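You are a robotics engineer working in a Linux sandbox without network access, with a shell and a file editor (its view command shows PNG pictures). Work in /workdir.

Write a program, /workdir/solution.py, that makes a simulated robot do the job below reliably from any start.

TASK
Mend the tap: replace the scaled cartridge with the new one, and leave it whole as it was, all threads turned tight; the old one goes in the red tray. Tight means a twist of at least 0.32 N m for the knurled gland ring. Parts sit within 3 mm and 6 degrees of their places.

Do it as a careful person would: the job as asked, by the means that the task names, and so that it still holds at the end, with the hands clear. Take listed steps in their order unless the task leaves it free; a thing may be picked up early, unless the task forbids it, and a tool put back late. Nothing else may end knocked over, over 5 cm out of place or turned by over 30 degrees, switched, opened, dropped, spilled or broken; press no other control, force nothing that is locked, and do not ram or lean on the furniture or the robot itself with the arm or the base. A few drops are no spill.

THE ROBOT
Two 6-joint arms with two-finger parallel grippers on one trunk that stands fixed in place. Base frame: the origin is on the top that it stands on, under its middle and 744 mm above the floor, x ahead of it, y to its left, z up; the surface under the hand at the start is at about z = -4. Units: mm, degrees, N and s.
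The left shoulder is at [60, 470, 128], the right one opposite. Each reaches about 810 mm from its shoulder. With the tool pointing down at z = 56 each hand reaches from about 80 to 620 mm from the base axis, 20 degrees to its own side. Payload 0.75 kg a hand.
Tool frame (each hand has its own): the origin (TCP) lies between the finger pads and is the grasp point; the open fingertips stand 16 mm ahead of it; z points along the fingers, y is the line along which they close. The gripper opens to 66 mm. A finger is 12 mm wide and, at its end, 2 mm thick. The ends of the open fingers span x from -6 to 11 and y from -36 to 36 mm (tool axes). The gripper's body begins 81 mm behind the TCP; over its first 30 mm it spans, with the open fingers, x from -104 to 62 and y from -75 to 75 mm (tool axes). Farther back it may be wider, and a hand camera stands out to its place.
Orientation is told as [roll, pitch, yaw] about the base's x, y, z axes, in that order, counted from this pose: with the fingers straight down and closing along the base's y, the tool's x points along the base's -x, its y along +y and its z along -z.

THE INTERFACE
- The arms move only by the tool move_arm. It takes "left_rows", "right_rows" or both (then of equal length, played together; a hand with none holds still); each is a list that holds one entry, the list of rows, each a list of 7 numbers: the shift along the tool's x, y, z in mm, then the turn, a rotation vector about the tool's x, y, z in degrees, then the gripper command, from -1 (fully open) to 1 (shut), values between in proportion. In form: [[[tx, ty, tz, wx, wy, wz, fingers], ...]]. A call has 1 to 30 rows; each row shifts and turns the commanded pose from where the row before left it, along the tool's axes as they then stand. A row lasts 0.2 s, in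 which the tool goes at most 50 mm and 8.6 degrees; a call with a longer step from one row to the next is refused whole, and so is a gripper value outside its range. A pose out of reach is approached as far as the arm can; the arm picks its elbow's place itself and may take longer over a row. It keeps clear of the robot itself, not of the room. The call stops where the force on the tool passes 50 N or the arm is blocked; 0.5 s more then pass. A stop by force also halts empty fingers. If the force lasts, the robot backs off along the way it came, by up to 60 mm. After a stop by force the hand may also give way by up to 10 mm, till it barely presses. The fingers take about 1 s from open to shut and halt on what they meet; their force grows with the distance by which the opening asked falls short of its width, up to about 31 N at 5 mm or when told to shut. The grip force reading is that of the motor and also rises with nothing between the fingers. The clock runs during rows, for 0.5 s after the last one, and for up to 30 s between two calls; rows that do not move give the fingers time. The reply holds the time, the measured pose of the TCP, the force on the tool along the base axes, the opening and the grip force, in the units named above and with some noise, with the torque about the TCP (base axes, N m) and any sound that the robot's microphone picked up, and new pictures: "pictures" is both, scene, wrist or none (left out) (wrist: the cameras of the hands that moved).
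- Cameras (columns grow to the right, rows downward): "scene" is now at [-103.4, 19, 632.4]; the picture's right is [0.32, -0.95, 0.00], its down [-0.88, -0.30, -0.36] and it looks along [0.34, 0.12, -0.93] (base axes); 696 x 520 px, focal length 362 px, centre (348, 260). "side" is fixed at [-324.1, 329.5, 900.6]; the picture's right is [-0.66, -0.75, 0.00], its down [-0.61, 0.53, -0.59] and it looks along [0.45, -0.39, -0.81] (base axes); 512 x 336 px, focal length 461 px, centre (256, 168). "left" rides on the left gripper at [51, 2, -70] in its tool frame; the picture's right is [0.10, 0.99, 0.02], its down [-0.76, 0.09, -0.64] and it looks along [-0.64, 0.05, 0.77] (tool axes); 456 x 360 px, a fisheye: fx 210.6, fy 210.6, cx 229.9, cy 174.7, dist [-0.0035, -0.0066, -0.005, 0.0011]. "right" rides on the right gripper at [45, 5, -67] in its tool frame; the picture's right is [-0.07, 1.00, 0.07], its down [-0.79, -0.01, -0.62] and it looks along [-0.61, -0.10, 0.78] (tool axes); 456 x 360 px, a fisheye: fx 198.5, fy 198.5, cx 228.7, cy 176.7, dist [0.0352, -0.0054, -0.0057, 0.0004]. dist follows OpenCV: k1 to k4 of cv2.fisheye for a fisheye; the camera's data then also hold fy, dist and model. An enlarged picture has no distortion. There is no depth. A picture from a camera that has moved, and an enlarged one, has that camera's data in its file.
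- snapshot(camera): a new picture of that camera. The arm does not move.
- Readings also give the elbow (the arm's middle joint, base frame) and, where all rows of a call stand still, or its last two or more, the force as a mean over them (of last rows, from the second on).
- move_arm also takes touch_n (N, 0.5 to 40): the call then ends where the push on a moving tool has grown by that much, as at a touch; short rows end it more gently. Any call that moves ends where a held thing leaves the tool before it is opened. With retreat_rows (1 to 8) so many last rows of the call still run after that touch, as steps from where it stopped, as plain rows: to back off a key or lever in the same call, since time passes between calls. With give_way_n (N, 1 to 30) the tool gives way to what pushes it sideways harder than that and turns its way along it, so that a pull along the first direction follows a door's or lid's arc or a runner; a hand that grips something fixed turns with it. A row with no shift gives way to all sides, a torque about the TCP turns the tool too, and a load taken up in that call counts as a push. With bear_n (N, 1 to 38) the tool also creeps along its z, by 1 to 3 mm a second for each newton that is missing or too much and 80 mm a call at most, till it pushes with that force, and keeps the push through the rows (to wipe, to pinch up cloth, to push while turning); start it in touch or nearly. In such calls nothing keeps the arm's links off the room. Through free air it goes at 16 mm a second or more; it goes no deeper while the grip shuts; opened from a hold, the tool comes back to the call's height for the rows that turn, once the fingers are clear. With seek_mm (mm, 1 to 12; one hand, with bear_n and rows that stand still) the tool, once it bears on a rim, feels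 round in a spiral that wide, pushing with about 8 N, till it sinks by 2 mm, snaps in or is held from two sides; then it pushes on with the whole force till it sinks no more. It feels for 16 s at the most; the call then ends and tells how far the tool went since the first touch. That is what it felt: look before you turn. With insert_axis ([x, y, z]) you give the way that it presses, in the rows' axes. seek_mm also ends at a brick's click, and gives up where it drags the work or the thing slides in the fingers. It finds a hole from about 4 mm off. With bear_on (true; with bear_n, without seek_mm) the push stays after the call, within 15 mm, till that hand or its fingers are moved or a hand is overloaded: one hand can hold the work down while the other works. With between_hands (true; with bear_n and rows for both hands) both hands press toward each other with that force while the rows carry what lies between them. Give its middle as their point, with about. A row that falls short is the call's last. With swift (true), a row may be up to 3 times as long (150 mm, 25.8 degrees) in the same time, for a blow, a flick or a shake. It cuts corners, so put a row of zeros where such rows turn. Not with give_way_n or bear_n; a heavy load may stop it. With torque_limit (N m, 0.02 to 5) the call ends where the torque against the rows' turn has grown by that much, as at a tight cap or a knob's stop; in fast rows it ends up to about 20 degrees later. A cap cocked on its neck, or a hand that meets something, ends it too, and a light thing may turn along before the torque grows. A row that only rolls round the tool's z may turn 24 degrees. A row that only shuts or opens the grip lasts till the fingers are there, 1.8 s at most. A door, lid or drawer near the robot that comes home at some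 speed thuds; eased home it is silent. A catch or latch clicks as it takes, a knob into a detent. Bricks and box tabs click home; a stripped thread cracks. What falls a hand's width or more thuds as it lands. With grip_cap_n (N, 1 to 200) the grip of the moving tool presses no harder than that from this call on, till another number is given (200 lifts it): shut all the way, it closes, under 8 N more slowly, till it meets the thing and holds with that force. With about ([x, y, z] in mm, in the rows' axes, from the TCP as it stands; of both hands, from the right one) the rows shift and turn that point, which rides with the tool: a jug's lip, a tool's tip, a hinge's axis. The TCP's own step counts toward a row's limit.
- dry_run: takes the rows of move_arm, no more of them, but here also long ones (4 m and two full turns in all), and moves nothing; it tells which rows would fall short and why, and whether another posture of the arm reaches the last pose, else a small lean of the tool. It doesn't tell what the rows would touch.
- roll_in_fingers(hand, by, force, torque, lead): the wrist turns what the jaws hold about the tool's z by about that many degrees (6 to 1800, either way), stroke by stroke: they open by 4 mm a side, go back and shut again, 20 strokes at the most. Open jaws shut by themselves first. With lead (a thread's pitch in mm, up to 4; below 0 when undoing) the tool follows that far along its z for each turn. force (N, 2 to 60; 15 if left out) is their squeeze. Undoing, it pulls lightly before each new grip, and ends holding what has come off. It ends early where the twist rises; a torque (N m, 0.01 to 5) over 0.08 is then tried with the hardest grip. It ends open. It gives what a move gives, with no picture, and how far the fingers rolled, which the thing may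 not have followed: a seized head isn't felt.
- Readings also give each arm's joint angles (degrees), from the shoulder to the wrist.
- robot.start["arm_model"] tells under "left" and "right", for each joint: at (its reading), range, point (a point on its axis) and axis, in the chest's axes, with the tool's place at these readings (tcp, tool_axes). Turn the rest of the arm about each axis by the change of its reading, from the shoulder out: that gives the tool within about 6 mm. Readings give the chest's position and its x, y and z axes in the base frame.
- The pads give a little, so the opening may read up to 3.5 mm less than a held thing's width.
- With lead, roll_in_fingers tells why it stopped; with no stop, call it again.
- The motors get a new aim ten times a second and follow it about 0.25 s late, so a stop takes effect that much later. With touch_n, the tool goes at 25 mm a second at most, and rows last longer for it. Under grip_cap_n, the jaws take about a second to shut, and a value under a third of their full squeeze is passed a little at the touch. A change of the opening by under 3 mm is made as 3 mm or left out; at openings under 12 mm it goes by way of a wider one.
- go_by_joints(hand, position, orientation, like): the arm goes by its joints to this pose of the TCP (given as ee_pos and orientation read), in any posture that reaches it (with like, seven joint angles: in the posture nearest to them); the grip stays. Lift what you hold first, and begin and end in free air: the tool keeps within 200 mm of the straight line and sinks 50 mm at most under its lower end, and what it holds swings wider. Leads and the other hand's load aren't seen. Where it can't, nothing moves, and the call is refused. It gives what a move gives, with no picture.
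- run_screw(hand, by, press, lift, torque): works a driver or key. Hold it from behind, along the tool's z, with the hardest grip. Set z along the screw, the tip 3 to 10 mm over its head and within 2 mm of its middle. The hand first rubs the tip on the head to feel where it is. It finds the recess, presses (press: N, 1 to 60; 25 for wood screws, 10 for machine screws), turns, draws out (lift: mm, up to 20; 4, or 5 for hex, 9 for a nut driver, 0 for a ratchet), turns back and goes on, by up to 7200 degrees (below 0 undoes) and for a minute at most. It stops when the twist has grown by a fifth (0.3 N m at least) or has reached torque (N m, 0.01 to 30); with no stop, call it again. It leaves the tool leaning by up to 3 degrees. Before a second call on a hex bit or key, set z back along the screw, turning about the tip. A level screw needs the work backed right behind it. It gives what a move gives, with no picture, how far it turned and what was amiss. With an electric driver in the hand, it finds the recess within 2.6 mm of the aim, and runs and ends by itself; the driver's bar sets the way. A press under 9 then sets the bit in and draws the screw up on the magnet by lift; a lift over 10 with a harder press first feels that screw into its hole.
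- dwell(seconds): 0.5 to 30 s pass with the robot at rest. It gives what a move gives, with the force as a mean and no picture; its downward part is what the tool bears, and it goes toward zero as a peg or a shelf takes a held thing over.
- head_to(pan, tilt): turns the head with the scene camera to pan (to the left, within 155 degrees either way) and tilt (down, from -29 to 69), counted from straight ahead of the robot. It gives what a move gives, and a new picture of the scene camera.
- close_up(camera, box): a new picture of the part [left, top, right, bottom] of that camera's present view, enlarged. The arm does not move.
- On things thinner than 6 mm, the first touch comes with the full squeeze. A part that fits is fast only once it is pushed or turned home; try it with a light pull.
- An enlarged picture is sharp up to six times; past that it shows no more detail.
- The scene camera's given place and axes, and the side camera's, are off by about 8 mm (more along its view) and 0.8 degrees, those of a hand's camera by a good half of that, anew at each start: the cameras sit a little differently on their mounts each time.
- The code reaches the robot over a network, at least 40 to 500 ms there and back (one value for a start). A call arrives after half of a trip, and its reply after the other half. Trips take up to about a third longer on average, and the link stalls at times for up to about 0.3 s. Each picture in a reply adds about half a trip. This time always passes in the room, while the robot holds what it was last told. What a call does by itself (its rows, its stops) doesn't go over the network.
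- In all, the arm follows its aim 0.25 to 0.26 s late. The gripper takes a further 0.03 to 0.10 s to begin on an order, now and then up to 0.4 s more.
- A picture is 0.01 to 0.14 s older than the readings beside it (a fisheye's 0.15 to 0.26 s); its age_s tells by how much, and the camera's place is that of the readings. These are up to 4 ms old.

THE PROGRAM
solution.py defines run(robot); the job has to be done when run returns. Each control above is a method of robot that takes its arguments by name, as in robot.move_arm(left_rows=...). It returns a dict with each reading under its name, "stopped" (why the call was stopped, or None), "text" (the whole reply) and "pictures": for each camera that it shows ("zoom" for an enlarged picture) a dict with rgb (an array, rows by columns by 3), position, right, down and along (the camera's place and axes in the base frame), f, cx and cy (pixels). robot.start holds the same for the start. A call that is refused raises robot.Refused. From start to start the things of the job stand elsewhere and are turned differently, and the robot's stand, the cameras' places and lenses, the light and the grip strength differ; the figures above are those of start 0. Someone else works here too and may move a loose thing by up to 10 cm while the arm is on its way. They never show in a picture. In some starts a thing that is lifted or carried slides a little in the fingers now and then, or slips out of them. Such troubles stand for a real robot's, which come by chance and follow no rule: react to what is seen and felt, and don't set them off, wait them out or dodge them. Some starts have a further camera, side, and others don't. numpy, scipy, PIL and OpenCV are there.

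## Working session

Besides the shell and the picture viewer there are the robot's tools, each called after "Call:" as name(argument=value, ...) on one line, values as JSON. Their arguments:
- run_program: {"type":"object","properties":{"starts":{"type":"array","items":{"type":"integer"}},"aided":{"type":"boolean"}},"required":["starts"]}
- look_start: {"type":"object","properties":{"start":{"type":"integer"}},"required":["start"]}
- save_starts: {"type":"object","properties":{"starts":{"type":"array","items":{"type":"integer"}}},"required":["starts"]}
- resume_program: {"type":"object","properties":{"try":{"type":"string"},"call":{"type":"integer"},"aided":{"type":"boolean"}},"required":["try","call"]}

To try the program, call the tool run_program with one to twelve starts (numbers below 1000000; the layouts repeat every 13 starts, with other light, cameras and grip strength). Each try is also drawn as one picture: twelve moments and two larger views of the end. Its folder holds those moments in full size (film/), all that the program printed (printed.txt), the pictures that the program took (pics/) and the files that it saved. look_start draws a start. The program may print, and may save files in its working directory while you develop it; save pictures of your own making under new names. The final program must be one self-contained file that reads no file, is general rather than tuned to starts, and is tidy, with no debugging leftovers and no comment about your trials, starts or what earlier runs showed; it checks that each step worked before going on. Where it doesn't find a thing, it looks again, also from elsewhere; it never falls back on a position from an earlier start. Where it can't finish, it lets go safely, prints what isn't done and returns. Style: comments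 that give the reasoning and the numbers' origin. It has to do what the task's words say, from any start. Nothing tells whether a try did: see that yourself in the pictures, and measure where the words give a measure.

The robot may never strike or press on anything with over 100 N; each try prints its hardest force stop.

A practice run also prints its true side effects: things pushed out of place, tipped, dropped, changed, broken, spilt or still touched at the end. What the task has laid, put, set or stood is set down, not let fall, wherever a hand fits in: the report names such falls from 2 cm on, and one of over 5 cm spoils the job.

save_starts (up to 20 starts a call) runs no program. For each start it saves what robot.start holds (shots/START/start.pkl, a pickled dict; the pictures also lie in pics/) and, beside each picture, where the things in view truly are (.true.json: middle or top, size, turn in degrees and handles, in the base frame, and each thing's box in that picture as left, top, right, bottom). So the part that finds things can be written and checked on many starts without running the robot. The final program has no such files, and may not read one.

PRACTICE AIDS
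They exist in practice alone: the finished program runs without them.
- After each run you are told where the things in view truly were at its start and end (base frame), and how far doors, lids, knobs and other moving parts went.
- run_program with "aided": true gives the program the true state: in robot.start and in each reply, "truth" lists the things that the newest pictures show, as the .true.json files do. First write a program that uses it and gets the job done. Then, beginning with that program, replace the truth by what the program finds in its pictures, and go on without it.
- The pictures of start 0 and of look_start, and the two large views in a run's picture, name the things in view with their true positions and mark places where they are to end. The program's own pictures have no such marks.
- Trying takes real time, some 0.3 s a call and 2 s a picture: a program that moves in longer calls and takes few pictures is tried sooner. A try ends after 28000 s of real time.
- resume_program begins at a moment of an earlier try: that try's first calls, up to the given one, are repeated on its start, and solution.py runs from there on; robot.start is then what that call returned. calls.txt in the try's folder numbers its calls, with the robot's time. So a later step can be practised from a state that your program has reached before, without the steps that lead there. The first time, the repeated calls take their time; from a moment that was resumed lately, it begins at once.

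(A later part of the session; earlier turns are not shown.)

```bash
cd /workdir && cat build.sh && wc -l src/*.py && cat src/60_hands.py
```

```text
#!/bin/bash
# build.sh -> final solution;  build.sh dev [x.py [RUN CALL]] -> with logging (an experiment's run, a resumed state)
cd /workdir
: > tmp/state.py
if [ -n "$3" ]; then python3 -c "
import pickle,base64
L=pickle.load(open('$3/log.pkl','rb'));print('BASE=${5:-$4}');print('STATE=',base64.b64encode(L[$4]['state']));print('STEP=',repr(L[$4].get('step')))" > tmp/state.py; fi
if [ -z "$1" ]; then cat src/*.py > solution.py; else cat src/*.py $2 tmp/state.py dev.py > solution.py; fi
python3 -c "import ast;ast.parse(open('solution.py').read())"; cat src/*.py > core.py
  115 src/10_base.py
  175 src/20_picture.py
  105 src/30_tapfit.py
  176 src/35_parts.py
  269 src/40_arm.py
  146 src/50_survey.py
  549 src/60_hands.py
  259 src/70_job.py
 1794 total
# ---------------------------------------------------------------- seeing and handling parts

TRAVEL = 185.0  # the TCP's height over the table at which whatever it holds clears the tap
ROLLS = sorted(range(-160, 161, 10), key=abs)  # of the wrist, in order of preference
LEANS = (0, 10, -10, 20, -20, 30)
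TRAY_FLOOR = 4.0  # its thickness
PLAY = 22.0  # by how much the fingers are wider than a part as they come down round it
GRASP = [0.9, 1.8, 1.3]  # how far the tool may be off as the fingers shut; they centre it along y
FITS = 0.45  # of a model's edges, 0.55 to 0.95 fit the part itself, and under 0.4 other things
# How far a fit may shift and turn a part, in its own axes.
STANDING = [3, 3, 0.5, 0.2, 0.2, 0.01]
LYING = [0.5, 3, 3, 6, 0.2, 0.01]
ON_FACET = [0.5, 3, 3, 6, 3, 0.01]  # the knob has flats, and lies at 84 to 90 degrees
IN_TAP = [0.1, 0.1, 1, 0.1, 0.1, 0.01]
SLID = [0.3, 0.2, 1, 0.01, 0.01, 0.01]
TILTED = [0.3, 0.2, 1, 0.3, 1, 0.01]


def grip_on(part, lean, yaw=0):
    """The pose in the tool's frame of the ground under a part that is taken as planned.

    The pads' middle lies 2.5 mm off the wrist's axis. The ring has to be on
    that axis to be turned. The tips go 11 mm past a lying cartridge's stem,
    which is 18 mm over the table.
    """
    aside = 0 if "ring" in part.name else 2.5
    past = 11 if part.lies else PAD
    return pose([aside, 0, TIP - past]) @ inverse(tool_down((part.attitude @ part.pivot)[:3, 3], yaw, lean))


class Hands:
    """Both arms, of which one works at a time while the other rests."""

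    def __init__(self, robot):
        self.arms = {side: Arm(robot, side) for side in ("left", "right")}
        self.survey = Survey(robot, self.arms)
        self.arm = self.arms["right"]
        self.parts, self.tray = (), None
        self.snags = []  # where fingers have come down on something
        self.held = self.grip = None  # the part in the working hand, and its pose there

    # Places

    def seat(self, part):
        return self.survey.tap[:3, 3] + UP * part.seat

    def height(self):
        """How far the held part is over its seat."""
        return (self.arm.tool @ self.grip)[2, 3] - self.seat(self.held)[2]

    def at_tap(self, frame):
        return length(frame[:2, 3] - self.survey.tap[:2, 3]) < 20

    def on_block(self, place):
        x, y, _ = self.survey.from_tap(pose(place))[:3, 3]
        return BLOCK_X[0] < x < BLOCK_X[1] and BLOCK_Y[0] < y < BLOCK_Y[1]

    def in_tray(self, place):
        return self.tray is not None and length(place - self.tray) < 65  # half its width

    def nearest_arm(self, place):
        return min(self.arms.values(), key=lambda arm: length(place - arm.shoulder))

    def other_arm(self, arm):
        return self.arms["left" if arm.side == "right" else "right"]

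    # Seeing

    def hand_in(self, picture, with_load=False):
        """The mask of the working hand's fingers in a picture of its own camera."""
        solids = finger_solids(self.arm.width)
        if with_load:
            solids += [carry(self.grip, solid) for solid in self.held.solids()]
        mask = picture.covered([carry(self.arm.tool, solid) for solid in solids])
        return cv2.dilate(mask, np.ones((13, 13), np.uint8))

    def fit(self, part, guesses, shifts, camera=None):
        """Looks at a part; gives its true pose and the share of its edges that fit.

        Each guess is a frame, which may be off by one of `shifts`, and the freedom to refine it.
        """
        reach = part.radius + 4
        box = grid([-reach, reach], [-reach, reach], [-4, part.height + 4])
        room = [carry(frame, box) + shift for frame, _ in guesses for shift in grid(*zip(shifts.min(0), shifts.max(0)))]
        picture = self.survey.close_up(camera or self.arm.side, np.vstack(room))
        hidden = self.hand_in(picture) * (camera != "scene")

        def edges(seen):
            points, tangents = part.edges(picture, part.pivot @ seen, hidden)
            points = points - part.pivot[:3, 3]
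            on_tap = carry(inverse(self.survey.tap) @ picture.frame @ inverse(seen), points) / self.survey.scale
            free = (length(on_tap[:, :2]) > RIM[0]) | (on_tap[:, 2] > RIM[1] + 6)  # the thread's edges mislead
            return points[free], tangents[free]

        fits = [(0.0, guesses[0][0], 0.0)]
        for frame, freedom in guesses:
            seen = inverse(frame @ part.pivot) @ picture.frame
            for _ in range(2 if freedom in (LYING, ON_FACET) else 1):  # once turned, it needs shifting anew
                axes = (picture.frame @ inverse(seen))[:3, :3]
                seen = shift_onto(picture, picture.rgb, edges(seen), seen, shifts @ axes, 4)
                seen, _, share = fit_edges(picture, picture.rgb, edges, seen, freedom, (10, 7, 5))
            shape = picture.covered(part.solids(), part.pivot @ seen)
            if not share or (shape > hidden).sum() < shape.sum() / 3 or part.is_other(picture, shape > hidden):
                continue
            if part.is_reversed(picture, part.pivot @ seen):
                continue
            sharpness = sharpness_along(picture, edges(seen), seen)
            # Clutter can favour a wrong guess by 0.08, so the likely ones get that much of a start.
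            likely = frame is guesses[0][0] or frame[2, 2] < -0.5
            if not (likely or part.colour or frame[2, 2] > 0.5) and min(share, sharpness) < 0.55:
                continue  # any straight line fits nearly half of a ring that is on its edge
            fits.append((sharpness + 0.08 * likely, picture.frame @ inverse(part.pivot @ seen), share))
            if share > 0.75:
                break
        return max(fits, key=lambda fit: fit[0])[1:]

    def see_loose(self, part, slack, camera=None, frames=None):
        """Finds a part on the table or the block, up to `slack` mm from its frame or from one of `frames`."""
        steps, frames = np.linspace(-slack, slack, 31), frames or [part.frame]
        lying = ON_FACET if part.colour == BLUE else LYING
        guesses = [(frame, STANDING if abs(frame[2, 2]) > 0.5 else lying) for frame in frames]
        shifts = grid(steps, steps, [0])
        seen, share = self.fit(part, guesses, shifts, camera)
        if part.face and FITS / 2 < share < FITS and frames[0][2, 2] > 0.5:
            seen, share = self.fit(part.face, guesses[:1], shifts, camera)
        if share < FITS:
            raise Trouble(f"{part.name} is not where it was")
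        # Its height and tilt are known better than they are seen.
        part.frame = max(frames, key=lambda frame: frame[:3, 2] @ seen[:3, 2])
        if part.lies:
            part.frame = pose(axes=turn(UP * (bearing(seen[:3, 2]) - bearing(part.frame[:3, 2])))) @ part.frame
        part.frame = pose(((seen - part.frame) @ part.pivot)[:3, 3] * [1, 1, 0]) @ part.frame

    def see_in_tap(self, part):
        """How far a part is over its seat; 0 if it is not made out, for the fingers to try."""
        steps = np.arange(-1, 1.1, 0.5)
        frame, share = self.fit(part, [(pose(self.seat(part)), IN_TAP)], grid(steps, steps, np.arange(-1, 24)))
        return frame[2, 3] - self.seat(part)[2] if share > FITS else 0

    def still_held(self):
        """The pads give, so that the opening reads about 1 mm less than the part's width."""
        return abs(self.arm.width + 1 - self.held.width) < 3

    def see_held(self):
        """Finds how the held part sits in the fingers, since it may have slid."""
        if not self.still_held():
            raise Trouble(f"{self.held.name} has left the fingers")
        frame = self.arm.tool @ self.grip
        # One that was upside down is seen along its axis, so that no tilt shows.
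        tilts = sorted(range(-16, 17, 4), key=abs) if self.held.stands or self.held.lies else ()
        guesses = [(frame, SLID)] + [(self.held.tilted(frame, tilt), TILTED) for tilt in tilts]
        shifts = grid(np.arange(-5, 5.1, 0.5), [0], np.arange(-4, 14, 0.5)) @ self.arm.tool[:3, :3].T
        frame, share = self.fit(self.held, guesses, shifts)
        if share > 0.5:
            self.grip = inverse(self.arm.tool) @ frame

    def table_view(self):
        """A picture of the table from the head, with both arms out of the way."""
        self.rest(self.arm)
        return self.survey.close_up("scene", grid([-120, 340], [-430, 430], [self.survey.table]))

    def lookouts(self):
        """Cameras and their pictures of the table: the head, then each hand over its half and behind the mast."""
        yield "scene", self.table_view()
        for arm in (self.arm, self.other_arm(self.arm)):
            self.use(arm)
            arm.fingers(OPENING)
            side = np.sign(arm.shoulder[1])
            for x, yaw, xs, ys in ((110, 80, [-80, 300], [-40, 400]), (-10, 115, [-140, 40], [-40, 180])):
                arm.go_to(tool_down([x, side * 180, 260], -side * yaw, 10))
                yield arm.side, self.survey.close_up(arm.side, grid(xs, side * np.array(ys), [self.survey.table]))

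    def likely_places(self, part, picture):
        """The ground under each patch of a picture that has the part's colour and size, but for the tap's."""
        block, middle_height = BLOCK_TOP * self.survey.scale, min(part.height - 3, 20)
        tap = picture.covered([self.survey.on_tap(solid) for solid in (PILLAR, SPOUT)])
        _, _, stats, middles = cv2.connectedComponentsWithStats(part.patches(picture) & ~tap)
        for middle, area in zip(middles[1:], stats[1:, cv2.CC_STAT_AREA]):
            high, low = (picture.on_level(middle, self.survey.table + z + middle_height) - UP * middle_height
                         for z in (block, 0))
            place = high if self.on_block(high) else low + UP * TRAY_FLOOR * self.in_tray(low)
            radius = np.sqrt(area / np.pi) * carry(inverse(picture.frame), place)[2] / picture.f
            if 0.25 < radius / part.radius < 1.8 and place[0] < 400 and abs(place[1]) < 420:
                yield place

    def find(self, part):
        """Whether a part is on the table, on the block or in the tray. Looks first where it was left."""
        last = (self.survey.tap if part.frame is None else part.ground)[:3, 3]
        for camera, picture in self.lookouts():
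            places = [place for place in (last, *self.likely_places(part, picture)) if not self.at_tap(pose(place))]
            for place in sorted(places, key=lambda place: length(place - last))[:8]:
                with contextlib.suppress(Trouble):
                    self.see_loose(part, 15, camera, part.rests_at(place))
                    if not self.at_tap(part.frame):  # the pillar's foot looks much like the ring
                        part.top_is_free = not self.is_crowded(carry(part.frame, [UP * part.height]), part)
                        return True
        part.frame = None
        return False

    def free_spots(self, arms, reach):
        """Places on the bare table within `reach` of these arms' shoulders, the roomiest first."""
        picture = self.table_view()
        xs, ys = np.arange(-120, 320, 2), np.arange(-400, 400, 2)
        cells = grid(xs, ys, [self.survey.table])
        pixels = picture.pixels(cells).reshape(len(xs), len(ys), 2)
        # Soft shadows stay under this steepness; the edges of things pass it.
        steepness = ndimage.gaussian_gradient_magnitude(np.log(sample(picture.rgb, pixels).mean(2) + 0.05), 1)
        grey = sample(picture.grey().astype(np.uint8), pixels) > 0
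        bare = (steepness < 0.035) & grey & picture.shows(pixels)
        room = 2 * ndimage.distance_transform_edt(np.pad(bare, 1))[1:-1, 1:-1].ravel()
        # Beside tall things the whole hand needs room: the head's mast on the
        # origin, and the leaflet, whose edges are the colourless ones ahead of the tap.
        ahead = np.maximum(cells[:, 0] - self.survey.tap[0, 3], 0)
        from_leaflet = 2 * ndimage.distance_transform_edt(bare | ndimage.binary_dilation(~grey, iterations=10)).ravel()
        from_tap = length(cells - self.survey.tap[:3, 3])
        from_shoulders = np.array([length((cells - arm.shoulder)[:, :2]) for arm in arms])
        leeway = np.min([room, from_leaflet - 0.35 * ahead, length(cells) - 85], axis=0)
        scores = np.minimum(leeway, 65) - 0.03 * from_tap - 0.25 * ahead
        cramped = (room < 42) | (from_tap < 125) | (from_shoulders.min(0) < 190)
        scores[cramped | (from_shoulders.max(0) > reach)] = -np.inf
        spots = []
        while scores.max() > -np.inf and len(spots) < 12:
            spots.append(cells[scores.argmax()])
            scores[length(cells - spots[-1]) < 30] = -np.inf
        return spots

    def parking(self, arm):
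        """Free places near an arm; first those where it need not lean, even if the part ends 10 mm nearer."""
        def must_lean(spot):
            heading = bearing(spot - arm.shoulder)
            return arm.posture_for(tool_down(spot + circle(-10, TRAVEL, [heading])[0], heading)) is None

        return sorted(self.free_spots([arm], 400), key=must_lean)

    def see_tray(self):
        """Finds the middle of the red tray's floor; gives whether something is in the tray."""
        self.rest(self.arm)
        level = self.survey.table + 18  # about half way up its walls
        for pan in (0, 40, -40):
            picture = self.survey.overview(pan)
            red = picture.coloured(RED)
            outlines, _ = cv2.findContours(red.astype(np.uint8), cv2.RETR_EXTERNAL, cv2.CHAIN_APPROX_SIMPLE)
            hulls = [cv2.convexHull(outline) for outline in outlines if cv2.contourArea(outline) > 1200]
            # It shows about 125 by 155 mm large; furniture may be reddish too.
            sizes = [cv2.minAreaRect(np.float32(picture.on_level(hull[:, 0], level)[:, :2]))[1] for hull in hulls]
            hulls = [hull for hull, size in zip(hulls, sizes) if 85 < min(size) and max(size) < 210]
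            if hulls:
                break
        else:
            raise Trouble("the red tray is nowhere to be seen")
        tray = cv2.fillConvexPoly(np.zeros(red.shape, np.uint8), max(hulls, key=cv2.contourArea), 1)
        middle = picture.on_level(np.argwhere(tray)[:, ::-1], level).mean(0)
< truncated lines 272-275 >
...      # A cartridge covers 200 pixels or more.
        return (ndimage.binary_erosion(tray, iterations=3) & (picture.saturation < 0.35)).sum() > 60

    def check_ground(self, place):
        """Makes sure that the ground under the held part is as it was when the hand set out."""
        disc = place + np.vstack([circle(radius, 0, np.arange(0, 360, 5)) for radius in (0, 12, 24, 36)])
        picture = self.survey.close_up(self.arm.side, place + circle(60, 0))
        pixels = picture.pixels(disc)
        free = picture.shows(pixels) & (sample(self.hand_in(picture, True), pixels) == 0)
        # With no table in the picture to balance it on, the tray's hue may be off.
        ground = picture.saturation > 0.4 if self.in_tray(place) else picture.grey()
        if (free & (sample(ground.astype(np.uint8), pixels) == 0)).sum() > 0.12 * len(disc):
            raise Trouble(f"the place for {self.held.name} has changed")

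    # Moving

    def use(self, arm):
        if arm is not self.arm:
            self.rest(self.arm)
        self.arm = arm

    def overhead(self, tool):
        """The pose at travelling height over this one; beside the mast, if that hangs over it."""
        x, y, _ = tool[:3, 3]
        if x < 0 and abs(y) < 90:
            y = 90 * np.sign(self.arm.shoulder[1])
        return pose([x, y, self.survey.table + TRAVEL], tool[:3, :3])

    def rise(self):
        if self.arm.tool[2, 3] < self.survey.table + TRAVEL - 12:
            self.arm.line(self.overhead(self.arm.tool), 12)

    def rest(self, arm):
        """Parks an arm high and ahead of its shoulder, where it hides nothing."""
        side = np.sign(arm.shoulder[1])
        goal = tool_down([276, side * 391, 330], -side * 20)
        if length(goal[:3, 3] - arm.tool[:3, 3]) > 30:
            self.rise()
            arm.go_to(goal)
        arm.by_joints(arm.command, arm.motors)  # a stop leaves the commanded pose uncertain by some degrees

    def clears_tap(self, tool, part, room):
        """Whether the hand keeps that far off the pillar and the spout, and its fingers, open for a part, 4 mm."""
        # The tap is empty while a cartridge lies about.
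        top = (RIM if part.lies and part.is_cartridge else KNOB_EDGE)[1]
        pieces = [(HAND, room)]
        if not self.at_tap(tool):
            fingers = [np.linspace(*ends, 20) for solid in finger_solids(min(part.width + PLAY, OPENING))
                       for ends in itertools.combinations(solid, 2)]
            pieces.append((np.vstack(fingers), 4))
        for points, least in pieces:
            x, y, z = carry(inverse(self.survey.tap) @ tool, points).T / self.survey.scale
            from_pillar = np.maximum(np.hypot(x, y) - 23, z - top)
            from_spout = np.max([abs(x - 50) - 50, abs(y) - 12, z - 89], axis=0)
            if min(from_pillar.min(), from_spout.min()) < least:
                return False
        return True

    def is_crowded(self, points, part):
        """Whether another part or a snag is near one of these points; 15 mm leave room for a finger."""
        things = [(snag, 0) for snag in self.snags]
        things += [(other.ground[:3, 3], other.radius) for other in self.parts
                   if other is not part and other.frame is not None and not self.at_tap(other.frame)]
        return any(length((points - middle)[:, :2]).min() < radius + 15 for middle, radius in things)

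    def overreach(self, tool):
        """Ranks a pose by how many centimetres the hand reaches beyond the block.

        The leaflet stands there, between the arms and leaning back, so that
        of two poses far beyond the block the one farther out is better.
        """
        x, y, z = carry(tool, HAND).T
        beyond = max(((x - 0.4 * (z - self.survey.table)).max() - self.survey.tap[0, 3] - BLOCK_Y[1]) // 10, 1)
        return beyond, -abs(y.mean()) * (beyond > 6)

    def way_over(self, part, places, grips, rolls=ROLLS):
        """The first place and grip with which the working hand can have a part at rest, or None.

        Gives the frame of the ground under the part, the grip and the route to travelling height over it.
        """
        def rank(tool):
            # At the height of the block's edge the fingers are 15 mm thick.
            on_edge = any(map(self.on_block, fingertips(tool, part.width + PLAY + 30))) > self.on_block(tool[:3, 3])
            return self.is_crowded(fingertips(tool, part.width + PLAY), part), on_edge, self.overreach(tool)

        arm = self.arm
        for place, room, grip in ((place, *rest) for place in places for rest in itertools.product((15, 5), grips)):
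            tools = [pose(place, turn(UP * (bearing(place - arm.shoulder) - roll))) @ inverse(grip) for roll in rolls]
            for tool in sorted(tools, key=rank):
                top = self.overhead(tool)
                middle, bottom = (raised(tool, (top - tool)[2, 3] * share) for share in (0.5, -0.05))
                descent = [top, *steps_to(top, middle, 50, 1), *steps_to(middle, bottom, 27, 1)]
                if self.clears_tap(tool, part, room) and room_at_mast(descent) >= room:
                    postures = [arm.posture_for(stage) for stage in descent]
                    route = all(posture is not None for posture in postures) and arm.clear_route(*postures, room=room)
                    if route:
                        return tool @ grip, grip, route
        return None

    def holds_on(self, part, leans):
        """The place, grips and rolls with which a loose part might be taken."""
        ground = part.ground
        if not part.lies:
            return [ground[:3, 3]], [grip_on(part, lean) for lean in leans], ROLLS
        # It is round, so the hand may also lean sideways, and face either way along it.
        sideways = [part.toppled @ pose(axes=turn(UP * angle)) @ inverse(part.toppled) for angle in (0, 15, -15)]
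        grips = [grip_on(part, *way) @ side for lean in leans for side in sideways for way in ((lean, 180), (-lean, 0))]
        grips.sort(key=lambda grip: self.overreach(ground @ inverse(grip)))
        return [ground[:3, 3]], grips, [bearing(ground[:3, 3] - self.arm.shoulder) - bearing(ground[:3, 0])]

    def can_take(self, arm, part, leans):
        self.use(arm)
        return self.way_over(part, *self.holds_on(part, leans)) is not None

    def go_over(self, part, places, grips, rolls=ROLLS):
        way = self.way_over(part, places, grips, rolls)
        if way is None:
            raise Trouble(f"the {self.arm.side} hand finds no way for {part.name}")
        frame, grip, route = way
        self.arm.swing(route)
        return frame, grip

    # Handling

    def close_on(self, part, grip):
        """Shuts the fingers on a part, allowing for how far the hand has come to rest off its aim."""
        self.arm.fingers(0)
        off = carry(inverse(self.arm.tool @ grip), part.frame[:3, 3])
        self.held, self.grip = part, grip @ pose(off * [1, 0, 1])
        if not self.still_held():
            raise Trouble(f"the fingers missed {part.name}")

    def let_go(self, gap=14):
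        """Takes the strain off the arm, lest it spring, and opens the fingers."""
        part, self.held = self.held, None
        self.arm.line(self.arm.tool, load=0)
        self.arm.fingers(max(part.width, self.arm.width) + gap)

    def grasp_in_tap(self, part, rolls=ROLLS):
        """Takes hold of a part in the tap; gives the tool's pose for the part at its seat."""
        arm = self.nearest_arm(self.seat(part))
        self.use(arm)
        arm.fingers(OPENING)
        frame, grip = self.go_over(part, [self.seat(part)], [grip_on(part, 0)], rolls)
        self.survey.sight(arm.side)
        frame[:3, 3] = self.seat(part)
        if part.is_cartridge:  # little of it shows, so the fingertips feel for its flange
            arm.fingers(part.width + 8)
            arm.come_down(raised(frame, 25) @ inverse(grip), [1.5, 1.5, 7])
            height = arm.push(raised(frame, -1) @ inverse(grip), 6, 2.5)
        else:
            height = self.see_in_tap(part)
        part.frame = raised(frame, max(height, 0))
        arm.come_down(part.frame @ inverse(grip), GRASP)
        self.close_on(part, grip)
        return frame @ inverse(self.grip)

    def tips_at(self, part, height):
        """The upright tool's pose over a part in the tap, with the fingertips that high over the table."""
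        return pose(self.survey.tap[:3, 3] + UP * (height - part.hold), part.frame[:3, :3]) @ inverse(grip_on(part, 0))

    def press_flange(self, most):
        """Eases the grip on a cartridge and presses on its flange; gives how far that is over its seat."""
        goal = self.tips_at(self.held, FLANGE * self.survey.scale + 1)  # the tips touch 1 mm ahead of their outline
        self.let_go(3)
        height = self.arm.push(goal, most, 2.5)
        self.arm.line(self.arm.tool, load=0)
        return height

    def feel_in(self, seated, height, slack):
        """Lowers the held part lightly to `height` over its seat; wiggles it if it stops over `slack` short."""
        for way in (None, *seated[:3, :2].T):
            if way is not None:
                self.arm.rock(way * 6)
            if self.height() < height or self.arm.push(raised(seated, height), 6) < slack:
                return
        if self.height() > height + 7:
            raise Trouble(f"{self.held.name} does not find its way in")

    def lift_off(self, seated, height):
        """Draws the held part straight up till it is `height` over its seat, and then clear."""
        if self.height() < height and self.arm.push(raised(seated, height), 30, 2.5) > 3:
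            raise Trouble(f"{self.held.name} does not come off")
        self.rise()
        self.see_held()

    def pick_up(self, part, leans):
        """Takes a loose part, looking at it anew on the way down."""
        arm = self.arm
        arm.fingers(part.width + PLAY)
        part.frame, grip = (frame @ part.attitude for frame in self.go_over(part, *self.holds_on(part, leans)))
        for height, slack in ((80 - part.hold * (not part.lies), 12), (32, 5)):
            arm.line(raised(part.frame @ inverse(grip), height), 15)
            self.see_loose(part, slack)
        if part.lies:
            arm.fingers(part.width + 8)  # it may have rolled against something
        try:
            arm.come_down(part.frame @ inverse(grip), GRASP)
        except Trouble:
            self.snags += list(fingertips(arm.tool, arm.width))
            raise
        self.see_loose(part, 4)
        self.close_on(part, grip)
        arm.line(raised(arm.tool, 12), 4)
        self.see_held()
        self.rise()

    def set_down(self, places, rolls=ROLLS):
        """Stands the held part at the first of these places that the hand can get to.

        Held across, a cartridge is laid. Ring and knob are too low for the hand
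        to lean over 30 degrees, or 50 when they are on edge; so they are propped
        on a rim and tip the rest of the way.
        """
        arm, part = self.arm, self.held
        slant = np.degrees(np.arctan2(self.grip[2, 0], -self.grip[2, 2]))  # of the fingers to its axis
        attitude = at_rest = part.toppled if part.is_cartridge and slant > 60 else np.eye(4)
        if part.mouth and abs(slant) > 155:
            attitude = at_rest = part.upturned
        elif part.mouth and slant > 120:
            attitude, at_rest = part.propped(slant - 50), part.propped(90)
        elif part.mouth and slant > 35:
            attitude = part.propped(slant - 30)
        ground, grip = self.go_over(part, places, [self.grip @ inverse(attitude)], rolls)
        if not self.on_block(ground[:3, 3]):
            self.check_ground(ground[:3, 3])
        arm.line(raised(ground @ inverse(grip), 20), 15)
        self.see_held()
        goal = ground @ attitude @ inverse(self.grip)
        arm.line(raised(goal, 5), 5)
        if arm.push(raised(goal, -7 - part.hold), 5) < 0.5:
            raise Trouble(f"there is nothing under {part.name}")
        part.frame = ground @ at_rest
        self.let_go()
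        self.rise()

    def stand_up(self, part):
        """Stands up a part if it has toppled; one that is upside down is first put on its edge.

        The hand takes it leaning 32 degrees one way and sets it down leaning
        up to 50 the other way, from behind, where there is nothing; thus its
        body stays 30 mm over the table both times. Where there is no room to
        lean, the part is first laid elsewhere.
        """
        for _ in range(4):
            if part.stands:
                return
            leans = (32, 0, 20, -20) if part.top_is_free else (0, -20)
            if not self.held:
                near = self.nearest_arm(part.frame[:3, 3])
                self.use(near if self.can_take(near, part, leans) else self.other_arm(near))
            spots = sorted(self.parking(self.arm), key=lambda spot: abs(spot[1]) < 150)  # last, those at the mast
            if not self.held:
                if part.mouth:  # from afar, its top is easily taken for its foot
                    self.go_over(part, *self.holds_on(part, sorted(leans, key=abs)))
                    self.see_loose(part, 12, frames=part.rests_at(part.ground[:3, 3]))
                self.pick_up(part, leans)
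            self.set_down(spots, -np.sign(self.arm.shoulder[1]) * np.array([90, 70, 110]))
            if not self.find(part):
                break
        raise Trouble(f"{part.name} has toppled")

    def meeting_places(self):
        """Where both hands reach: that is little more than the middle line, where the block usually is."""
        for side in (-38, 38):
            spots = self.survey.on_tap(grid(range(60, 101, 10), [side], [BLOCK_TOP]))
            yield from sorted(spots[abs(spots[:, 1]) < 70], key=lambda spot: abs(spot[1]))
        yield from self.free_spots(self.arms.values(), 530)

    def fetch(self, part, arm):
        """Gets a loose or held part into that hand; the other one passes it on if need be."""
        if not self.held:
            if not self.can_take(arm, part, LEANS):
                self.stand_up(part)
                self.use(self.other_arm(arm))
            self.pick_up(part, LEANS)
        if self.arm is not arm:
            self.set_down(self.meeting_places())
            self.use(arm)
            self.pick_up(part, LEANS)

    def offer(self, height, rolls=ROLLS):
        """Brings the held part onto the tap's axis, `height` over its seat; gives the tool's pose at the seat."""
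        frame, _ = self.go_over(self.held, [self.seat(self.held)], [self.grip], rolls)
        self.survey.sight(self.arm.side)
        self.see_held()
        frame[:3, 3] = self.seat(self.held)
        self.held.frame, over = frame, raised(frame, height * self.survey.scale)
        self.arm.line(raised(over @ inverse(self.grip), 7), 8)
        self.see_held()
        self.arm.settle(over @ inverse(self.grip), [0.6, 0.6, 2])
        return frame @ inverse(self.grip)
```

```bash
cd /workdir && cat src/70_job.py && cat ed.py && grep -n "def sharpness_along" -A16 src/20_picture.py src/30_tapfit.py
```

```text
# ---------------------------------------------------------------- the job

STROKE = 150.0  # the wrist rolls from this angle to its negative; its ends are at 175
THREAD = 7.5  # how far the ring rises till it is off its thread
TIGHT = 0.55  # N m as read: the 0.32 asked for, the wrist's friction of up to 0.1 and a margin
FRICTION = 12.0  # N that the joints' friction may add to the reading as the hand rises
TRIES = 8  # for each step


class Job(Hands):
    """The steps. Each can begin anew from whatever a failed try has left."""

    def look_round(self):
        """Finds the tap, and gauges each arm by views of it from postures that differ as much as room allows."""
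        survey = self.survey
        for arm in self.arms.values():
            self.rest(arm)
        survey.find_tap()
        near = self.nearest_arm(survey.tap[:3, 3])
        # Views as distance short of the tap, height, roll and lean.
        for arm, views in ((self.other_arm(near), [(60, 220, 0, -20), (110, 200, 70, 0)]),
                           (near, [(0, 230, 60, 0), (0, 185, -70, 0), (0, 180, 60, 0)])):
            self.use(arm)
            heading = bearing(survey.tap[:3, 3] - arm.shoulder)
            tap_seen, fingers_seen = False, survey.sight_fingers(arm, 0.95)
            for back, height, roll, lean in views:
                place = survey.on_tap(UP * height) - circle(back, 0, [heading])[0]
                posture = arm.posture_for(tool_down(place, heading - roll, lean))
                route = posture is not None and arm.clear_route(posture)
                if route:
                    arm.swing(route)
                    fingers_seen = fingers_seen or survey.sight_fingers(arm, 0.9)
                    tap_seen |= survey.sight(arm.side, with_knob=True, rough=True)
            # Against something dark a part of the fingers' outline is lost; at a pinch that will do.
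            if not (tap_seen and (fingers_seen or survey.sight_fingers(arm, 0.7))):
                raise Trouble(f"the {arm.side} hand's camera does not make out the tap and the fingers")
        self.parts = self.knob, self.ring, self.old, self.new = parts_at(survey.scale)
        for part in (self.knob, self.ring, self.old):
            part.frame = pose(self.seat(part))

    def is_off(self, part):
        """Whether a part is found somewhere off the tap."""
        left_in_tap = part.frame is not None and self.at_tap(part.frame)
        return not left_in_tap and self.find(part)

    def take_off(self, part, release):
        """Frees a part from the tap by calling `release`, and parks it on the table."""
        spots = self.parking(self.nearest_arm(self.seat(part)))
        if not self.held:
            if self.is_off(part):
                return self.stand_up(part)
            release()
        self.set_down(spots)

    def pull_knob(self):
        self.take_off(self.knob, lambda: self.lift_off(self.grasp_in_tap(self.knob), 18))

    def undo_ring(self):
        self.take_off(self.ring, self.unscrew)

    def on_axis(self, height):
        """The tool as it is rolled, on the tap's axis, with the held part `height` over its seat."""
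        tool = self.arm.tool
        return pose([*self.survey.tap[:2, 3], tool[2, 3] + height - self.height()], tool[:3, :3])

    def regrip_ring(self, roll):
        """Lets go, winds the wrist back to `roll` and takes the ring at the height that it has reached."""
        self.see_held()
        self.ring.frame[:3, 3] = self.seat(self.ring) + UP * max(self.height(), 0)
        self.let_go()
        self.arm.roll_to(roll, 22)
        grip = grip_on(self.ring, 0)
        self.arm.settle(self.ring.frame @ inverse(grip), GRASP)
        self.close_on(self.ring, grip)

    def ring_lifts(self):
        """Whether the held ring follows a light pull by 3 mm; on its thread it gives 1.5 at the most."""
        arm, tool = self.arm, self.arm.tool
        for most in (8, 14):
            if arm.push(raised(tool, 6), most, 2) < 3:
                return True
            if arm.force[2] < -FRICTION - 2:
                break
        arm.line(tool, load=0)
        return False

    def unscrew(self):
        """Turns the ring till a light pull lifts it; that takes about four turns."""
        self.grasp_in_tap(self.ring, [STROKE])
        for _ in range(11):
            if self.height() > THREAD / 2 and self.ring_lifts():
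                return self.lift_off(self.on_axis(0), 27)
            # A tight ring gives within these slow degrees; one that still binds is taken anew, not forced.
            self.arm.roll_to(STROKE - 20, 5)
            if self.arm.torque[2] > -TIGHT:
                self.arm.roll_to(-STROKE, 20, torque_limit=0.5)
            self.regrip_ring(STROKE)
        raise Trouble("the gland ring does not come free")

    def draw_old(self):
        """Works the old cartridge up till its seal is free, 22 mm over its seat.

        The seal may hold as hard as the pads do, so a plain pull could slip
        off. Rocked, it walks out; but under a hard pull the pads walk up its
        neck too, and then go down for a new grip while the seal holds it.
        """
        seated = self.grasp_in_tap(self.old)
        arm, old = self.arm, self.old
        gripped_at, lead, strained = self.height(), 6, False
        for _ in range(40):
            before = self.height()
            if before > 26:
                return self.lift_off(raised(seated, arm.tool[2, 3] - seated[2, 3] - before), 38)
            if strained and gripped_at + 7 < before < 18:
                gripped_at, strained = self.press_flange(3), False
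                old.frame[2, 3] = self.seat(old)[2] + gripped_at
                self.close_on(old, self.grip)
                continue
            arm.line(raised(seated, arm.tool[2, 3] - seated[2, 3] + lead), 2, load=0)
            strained |= arm.force[2] < -FRICTION - 6
            if self.height() < before + 2:
                arm.rock(old.frame[:3, 0] * 9)
            if self.height() < before + 2:
                lead = min(lead + 2, 14)
        raise Trouble("the old cartridge does not come loose")

    def bin_old(self):
        """Sets the old cartridge down in the tray; also one that has fallen into it, if the fingers can get at it."""
        filled = self.see_tray()
        if filled and sum(self.in_tray(snag) for snag in self.snags) > 2:
            return
        if not (self.held or self.is_off(self.old)):
            if filled:
                return
            self.draw_old()
        self.fetch(self.old, self.nearest_arm(self.tray))
        self.set_down([self.tray])
        self.check_tray()

    def check_tray(self):
        if not self.see_tray():
            raise Trouble("the old cartridge is not in the tray")

    def bring(self, part, height, rolls=ROLLS):
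        """Gets a part onto the tap's axis, held; gives the tool's pose for the part at its seat."""
        if not (self.held or self.is_off(part)):
            return self.grasp_in_tap(part, rolls)
        self.stand_up(part)
        self.fetch(part, self.nearest_arm(self.seat(part)))
        if part is self.ring and length(self.grip[:2, 2]) > 0.14:  # 8 degrees aslant, the wrist cannot turn it
            self.set_down(self.parking(self.arm))
            self.pick_up(part, [0])
        return self.offer(height, rolls)

    def insert_new(self):
        """Pushes the new cartridge home, no harder than its seal needs.

        The pads may slide down its neck, so the fingertips feel for the last of the way.
        """
        seated = self.bring(self.new, 34)
        self.feel_in(seated, 19, 3)  # its body meets the rim 25 mm over the seat, its seal at 22
        if self.height() > 2 and self.arm.push(raised(seated, 2), 70, 2.5) > 18:
            raise Trouble("the new cartridge sticks at the rim")
        if self.press_flange(70) > 1.5:  # half of what the task allows
            raise Trouble("the new cartridge does not go home")
        self.arm.fingers(self.new.width + PLAY)
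        self.rise()

    def tighten(self):
        """Turns on in small steps; whether the twist then reaches its mark."""
        twists = [0.0]
        while len(twists) < 25 and twists[-1] < TIGHT:
            self.arm.send([self.arm.command @ pose(axes=turn(UP * 3))])
            twists.append(self.arm.torque[2])
        # Pads that slip short of the mark have still done enough if they keep up 0.44 N m.
        return twists[-1] >= TIGHT or np.median(twists[-9:]) > 0.44

    def screw_ring(self):
        """Runs the ring down in strokes till it turns stiffly (it runs free at under 0.2 N m), then tightens it."""
        self.bring(self.ring, 30, [-STROKE])
        for _ in range(12):
            if self.height() > THREAD - 2:  # a light push helps the thread to catch
                self.arm.push(self.on_axis(2), 6)
            self.arm.roll_to(STROKE, 10, torque_limit=0.2)
            stiff = self.arm.stopped or self.arm.torque[2] > 0.25
            self.regrip_ring(-STROKE)
            if stiff and self.tighten():
                break
        else:
            raise Trouble("the gland ring does not come tight")
        self.see_held()
        height, self.held = self.height(), None
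        self.arm.fingers(OPENING)  # with the twist still on: easing the wrist first could turn the ring back
        self.rise()
        if height > 2.5:  # the task allows 3 mm
            self.unscrew()
            raise Trouble("the gland ring binds short of its seat")

    def push_knob(self):
        """Slides the knob onto the stem and presses on its top, since the pads would slip, till it snaps."""
        seated = self.bring(self.knob, 19)
        arm, knob = self.arm, self.knob
        self.feel_in(seated, 0, 7)
        self.let_go()
        top = self.tips_at(knob, knob.seat + knob.height)
        arm.line(raised(top, 16), 8)
        if "snap" not in arm.last_sound:
            arm.fingers(8)
            arm.settle(raised(top, 7), [2, 2, 3])
            arm.push(raised(top, -5), 60, 2.5)
        self.rise()
        if "snap" not in arm.last_sound:
            raise Trouble("the knob does not snap home")

    def recover(self):
        """Gets the working hand up and clear. A part that is well into the tap is left there."""
        part = self.held
        if part and not self.still_held():
            part.frame = None
            self.let_go()
        elif part and self.at_tap(self.arm.tool) and self.height() < 10:
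            self.let_go()
        self.rise()

    def withdraw(self):
        if self.held:
            self.set_down(self.parking(self.arm))
        self.rest(self.arm)


STEPS = [("find the tap", Job.look_round),
         ("take the knob off", Job.pull_knob),
         ("take the gland ring off", Job.undo_ring),
         ("put the old cartridge in the red tray", Job.bin_old),
         ("fit the new cartridge", Job.insert_new),
         ("screw the gland ring tight", Job.screw_ring),
         ("press the knob on", Job.push_knob),
         ("leave the old cartridge in the red tray", Job.check_tray)]


def succeeds(robot, job, step):
    """Does a step, beginning it anew after any trouble; whether it worked in the end."""
    for _ in range(TRIES):
        try:
            step(job)
            return True
        except (Trouble, robot.Refused) as trouble:
            print("Trouble:", trouble)
            with contextlib.suppress(Trouble, robot.Refused):
                job.recover()
    return False


def run(robot):
    job = Job(robot)
    undone = list(itertools.dropwhile(lambda step: succeeds(robot, job, step[1]), STEPS))
    if not succeeds(robot, job, Job.withdraw):
        undone.append(("get the hands clear", None))
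    print("Not done: " + "; ".join(name for name, _ in undone) if undone else "The tap is mended.")
def sub(f,a,b):
    f='/workdir/'+f; s=open(f).read(); assert s.count(a)==1,(f,s.count(a),a); open(f,'w').write(s.replace(a,b))
def cut(f,a,b,new):
    f='/workdir/'+f; s=open(f).read(); i=s.index(a); j=s.index(b,i); open(f,'w').write(s[:i]+new+s[j:])
H,J,A,S,P,T,PIC='src/60_hands.py','src/70_job.py','src/40_arm.py','src/50_survey.py','src/35_parts.py','src/30_tapfit.py','src/20_picture.py'
src/20_picture.py:122:def sharpness_along(picture, edges, frame):
src/20_picture.py-123-    """How clear the picture's edges are right on the model's, from 0 to 1; a steepness of 0.1 is clear."""
src/20_picture.py-124-    _, steepness = nearby_edges(picture.rgb, *edge_normals(picture, *edges, frame), 1.5)
src/20_picture.py-125-    return np.tanh(steepness / 0.1).mean()
src/20_picture.py-126-
src/20_picture.py-127-
src/20_picture.py-128-def shift_onto(picture, image, edges, frame, shifts, gap):
src/20_picture.py-129-    """Shifts the model by that one of `shifts` which gives most contrast across its edges."""
src/20_picture.py-130-    points, tangents = edges
src/20_picture.py-131-    if len(points) < 20:
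src/20_picture.py-132-        return frame
src/20_picture.py-133-    _, normals = edge_normals(picture, points, tangents, frame)
src/20_picture.py-134-    pixels = picture.pixels(points + shifts[:, None], frame)
src/20_picture.py-135-    smooth = cv2.GaussianBlur(image, (0, 0), gap / 2)
src/20_picture.py-136-    contrast = sample(smooth, pixels - gap * normals) - sample(smooth, pixels + gap * normals)
src/20_picture.py-137-    contrast = length(contrast) if image.ndim == 3 else contrast
src/20_picture.py-138-    scores = (np.tanh(2 * contrast) * picture.shows(pixels)).mean(1)
```

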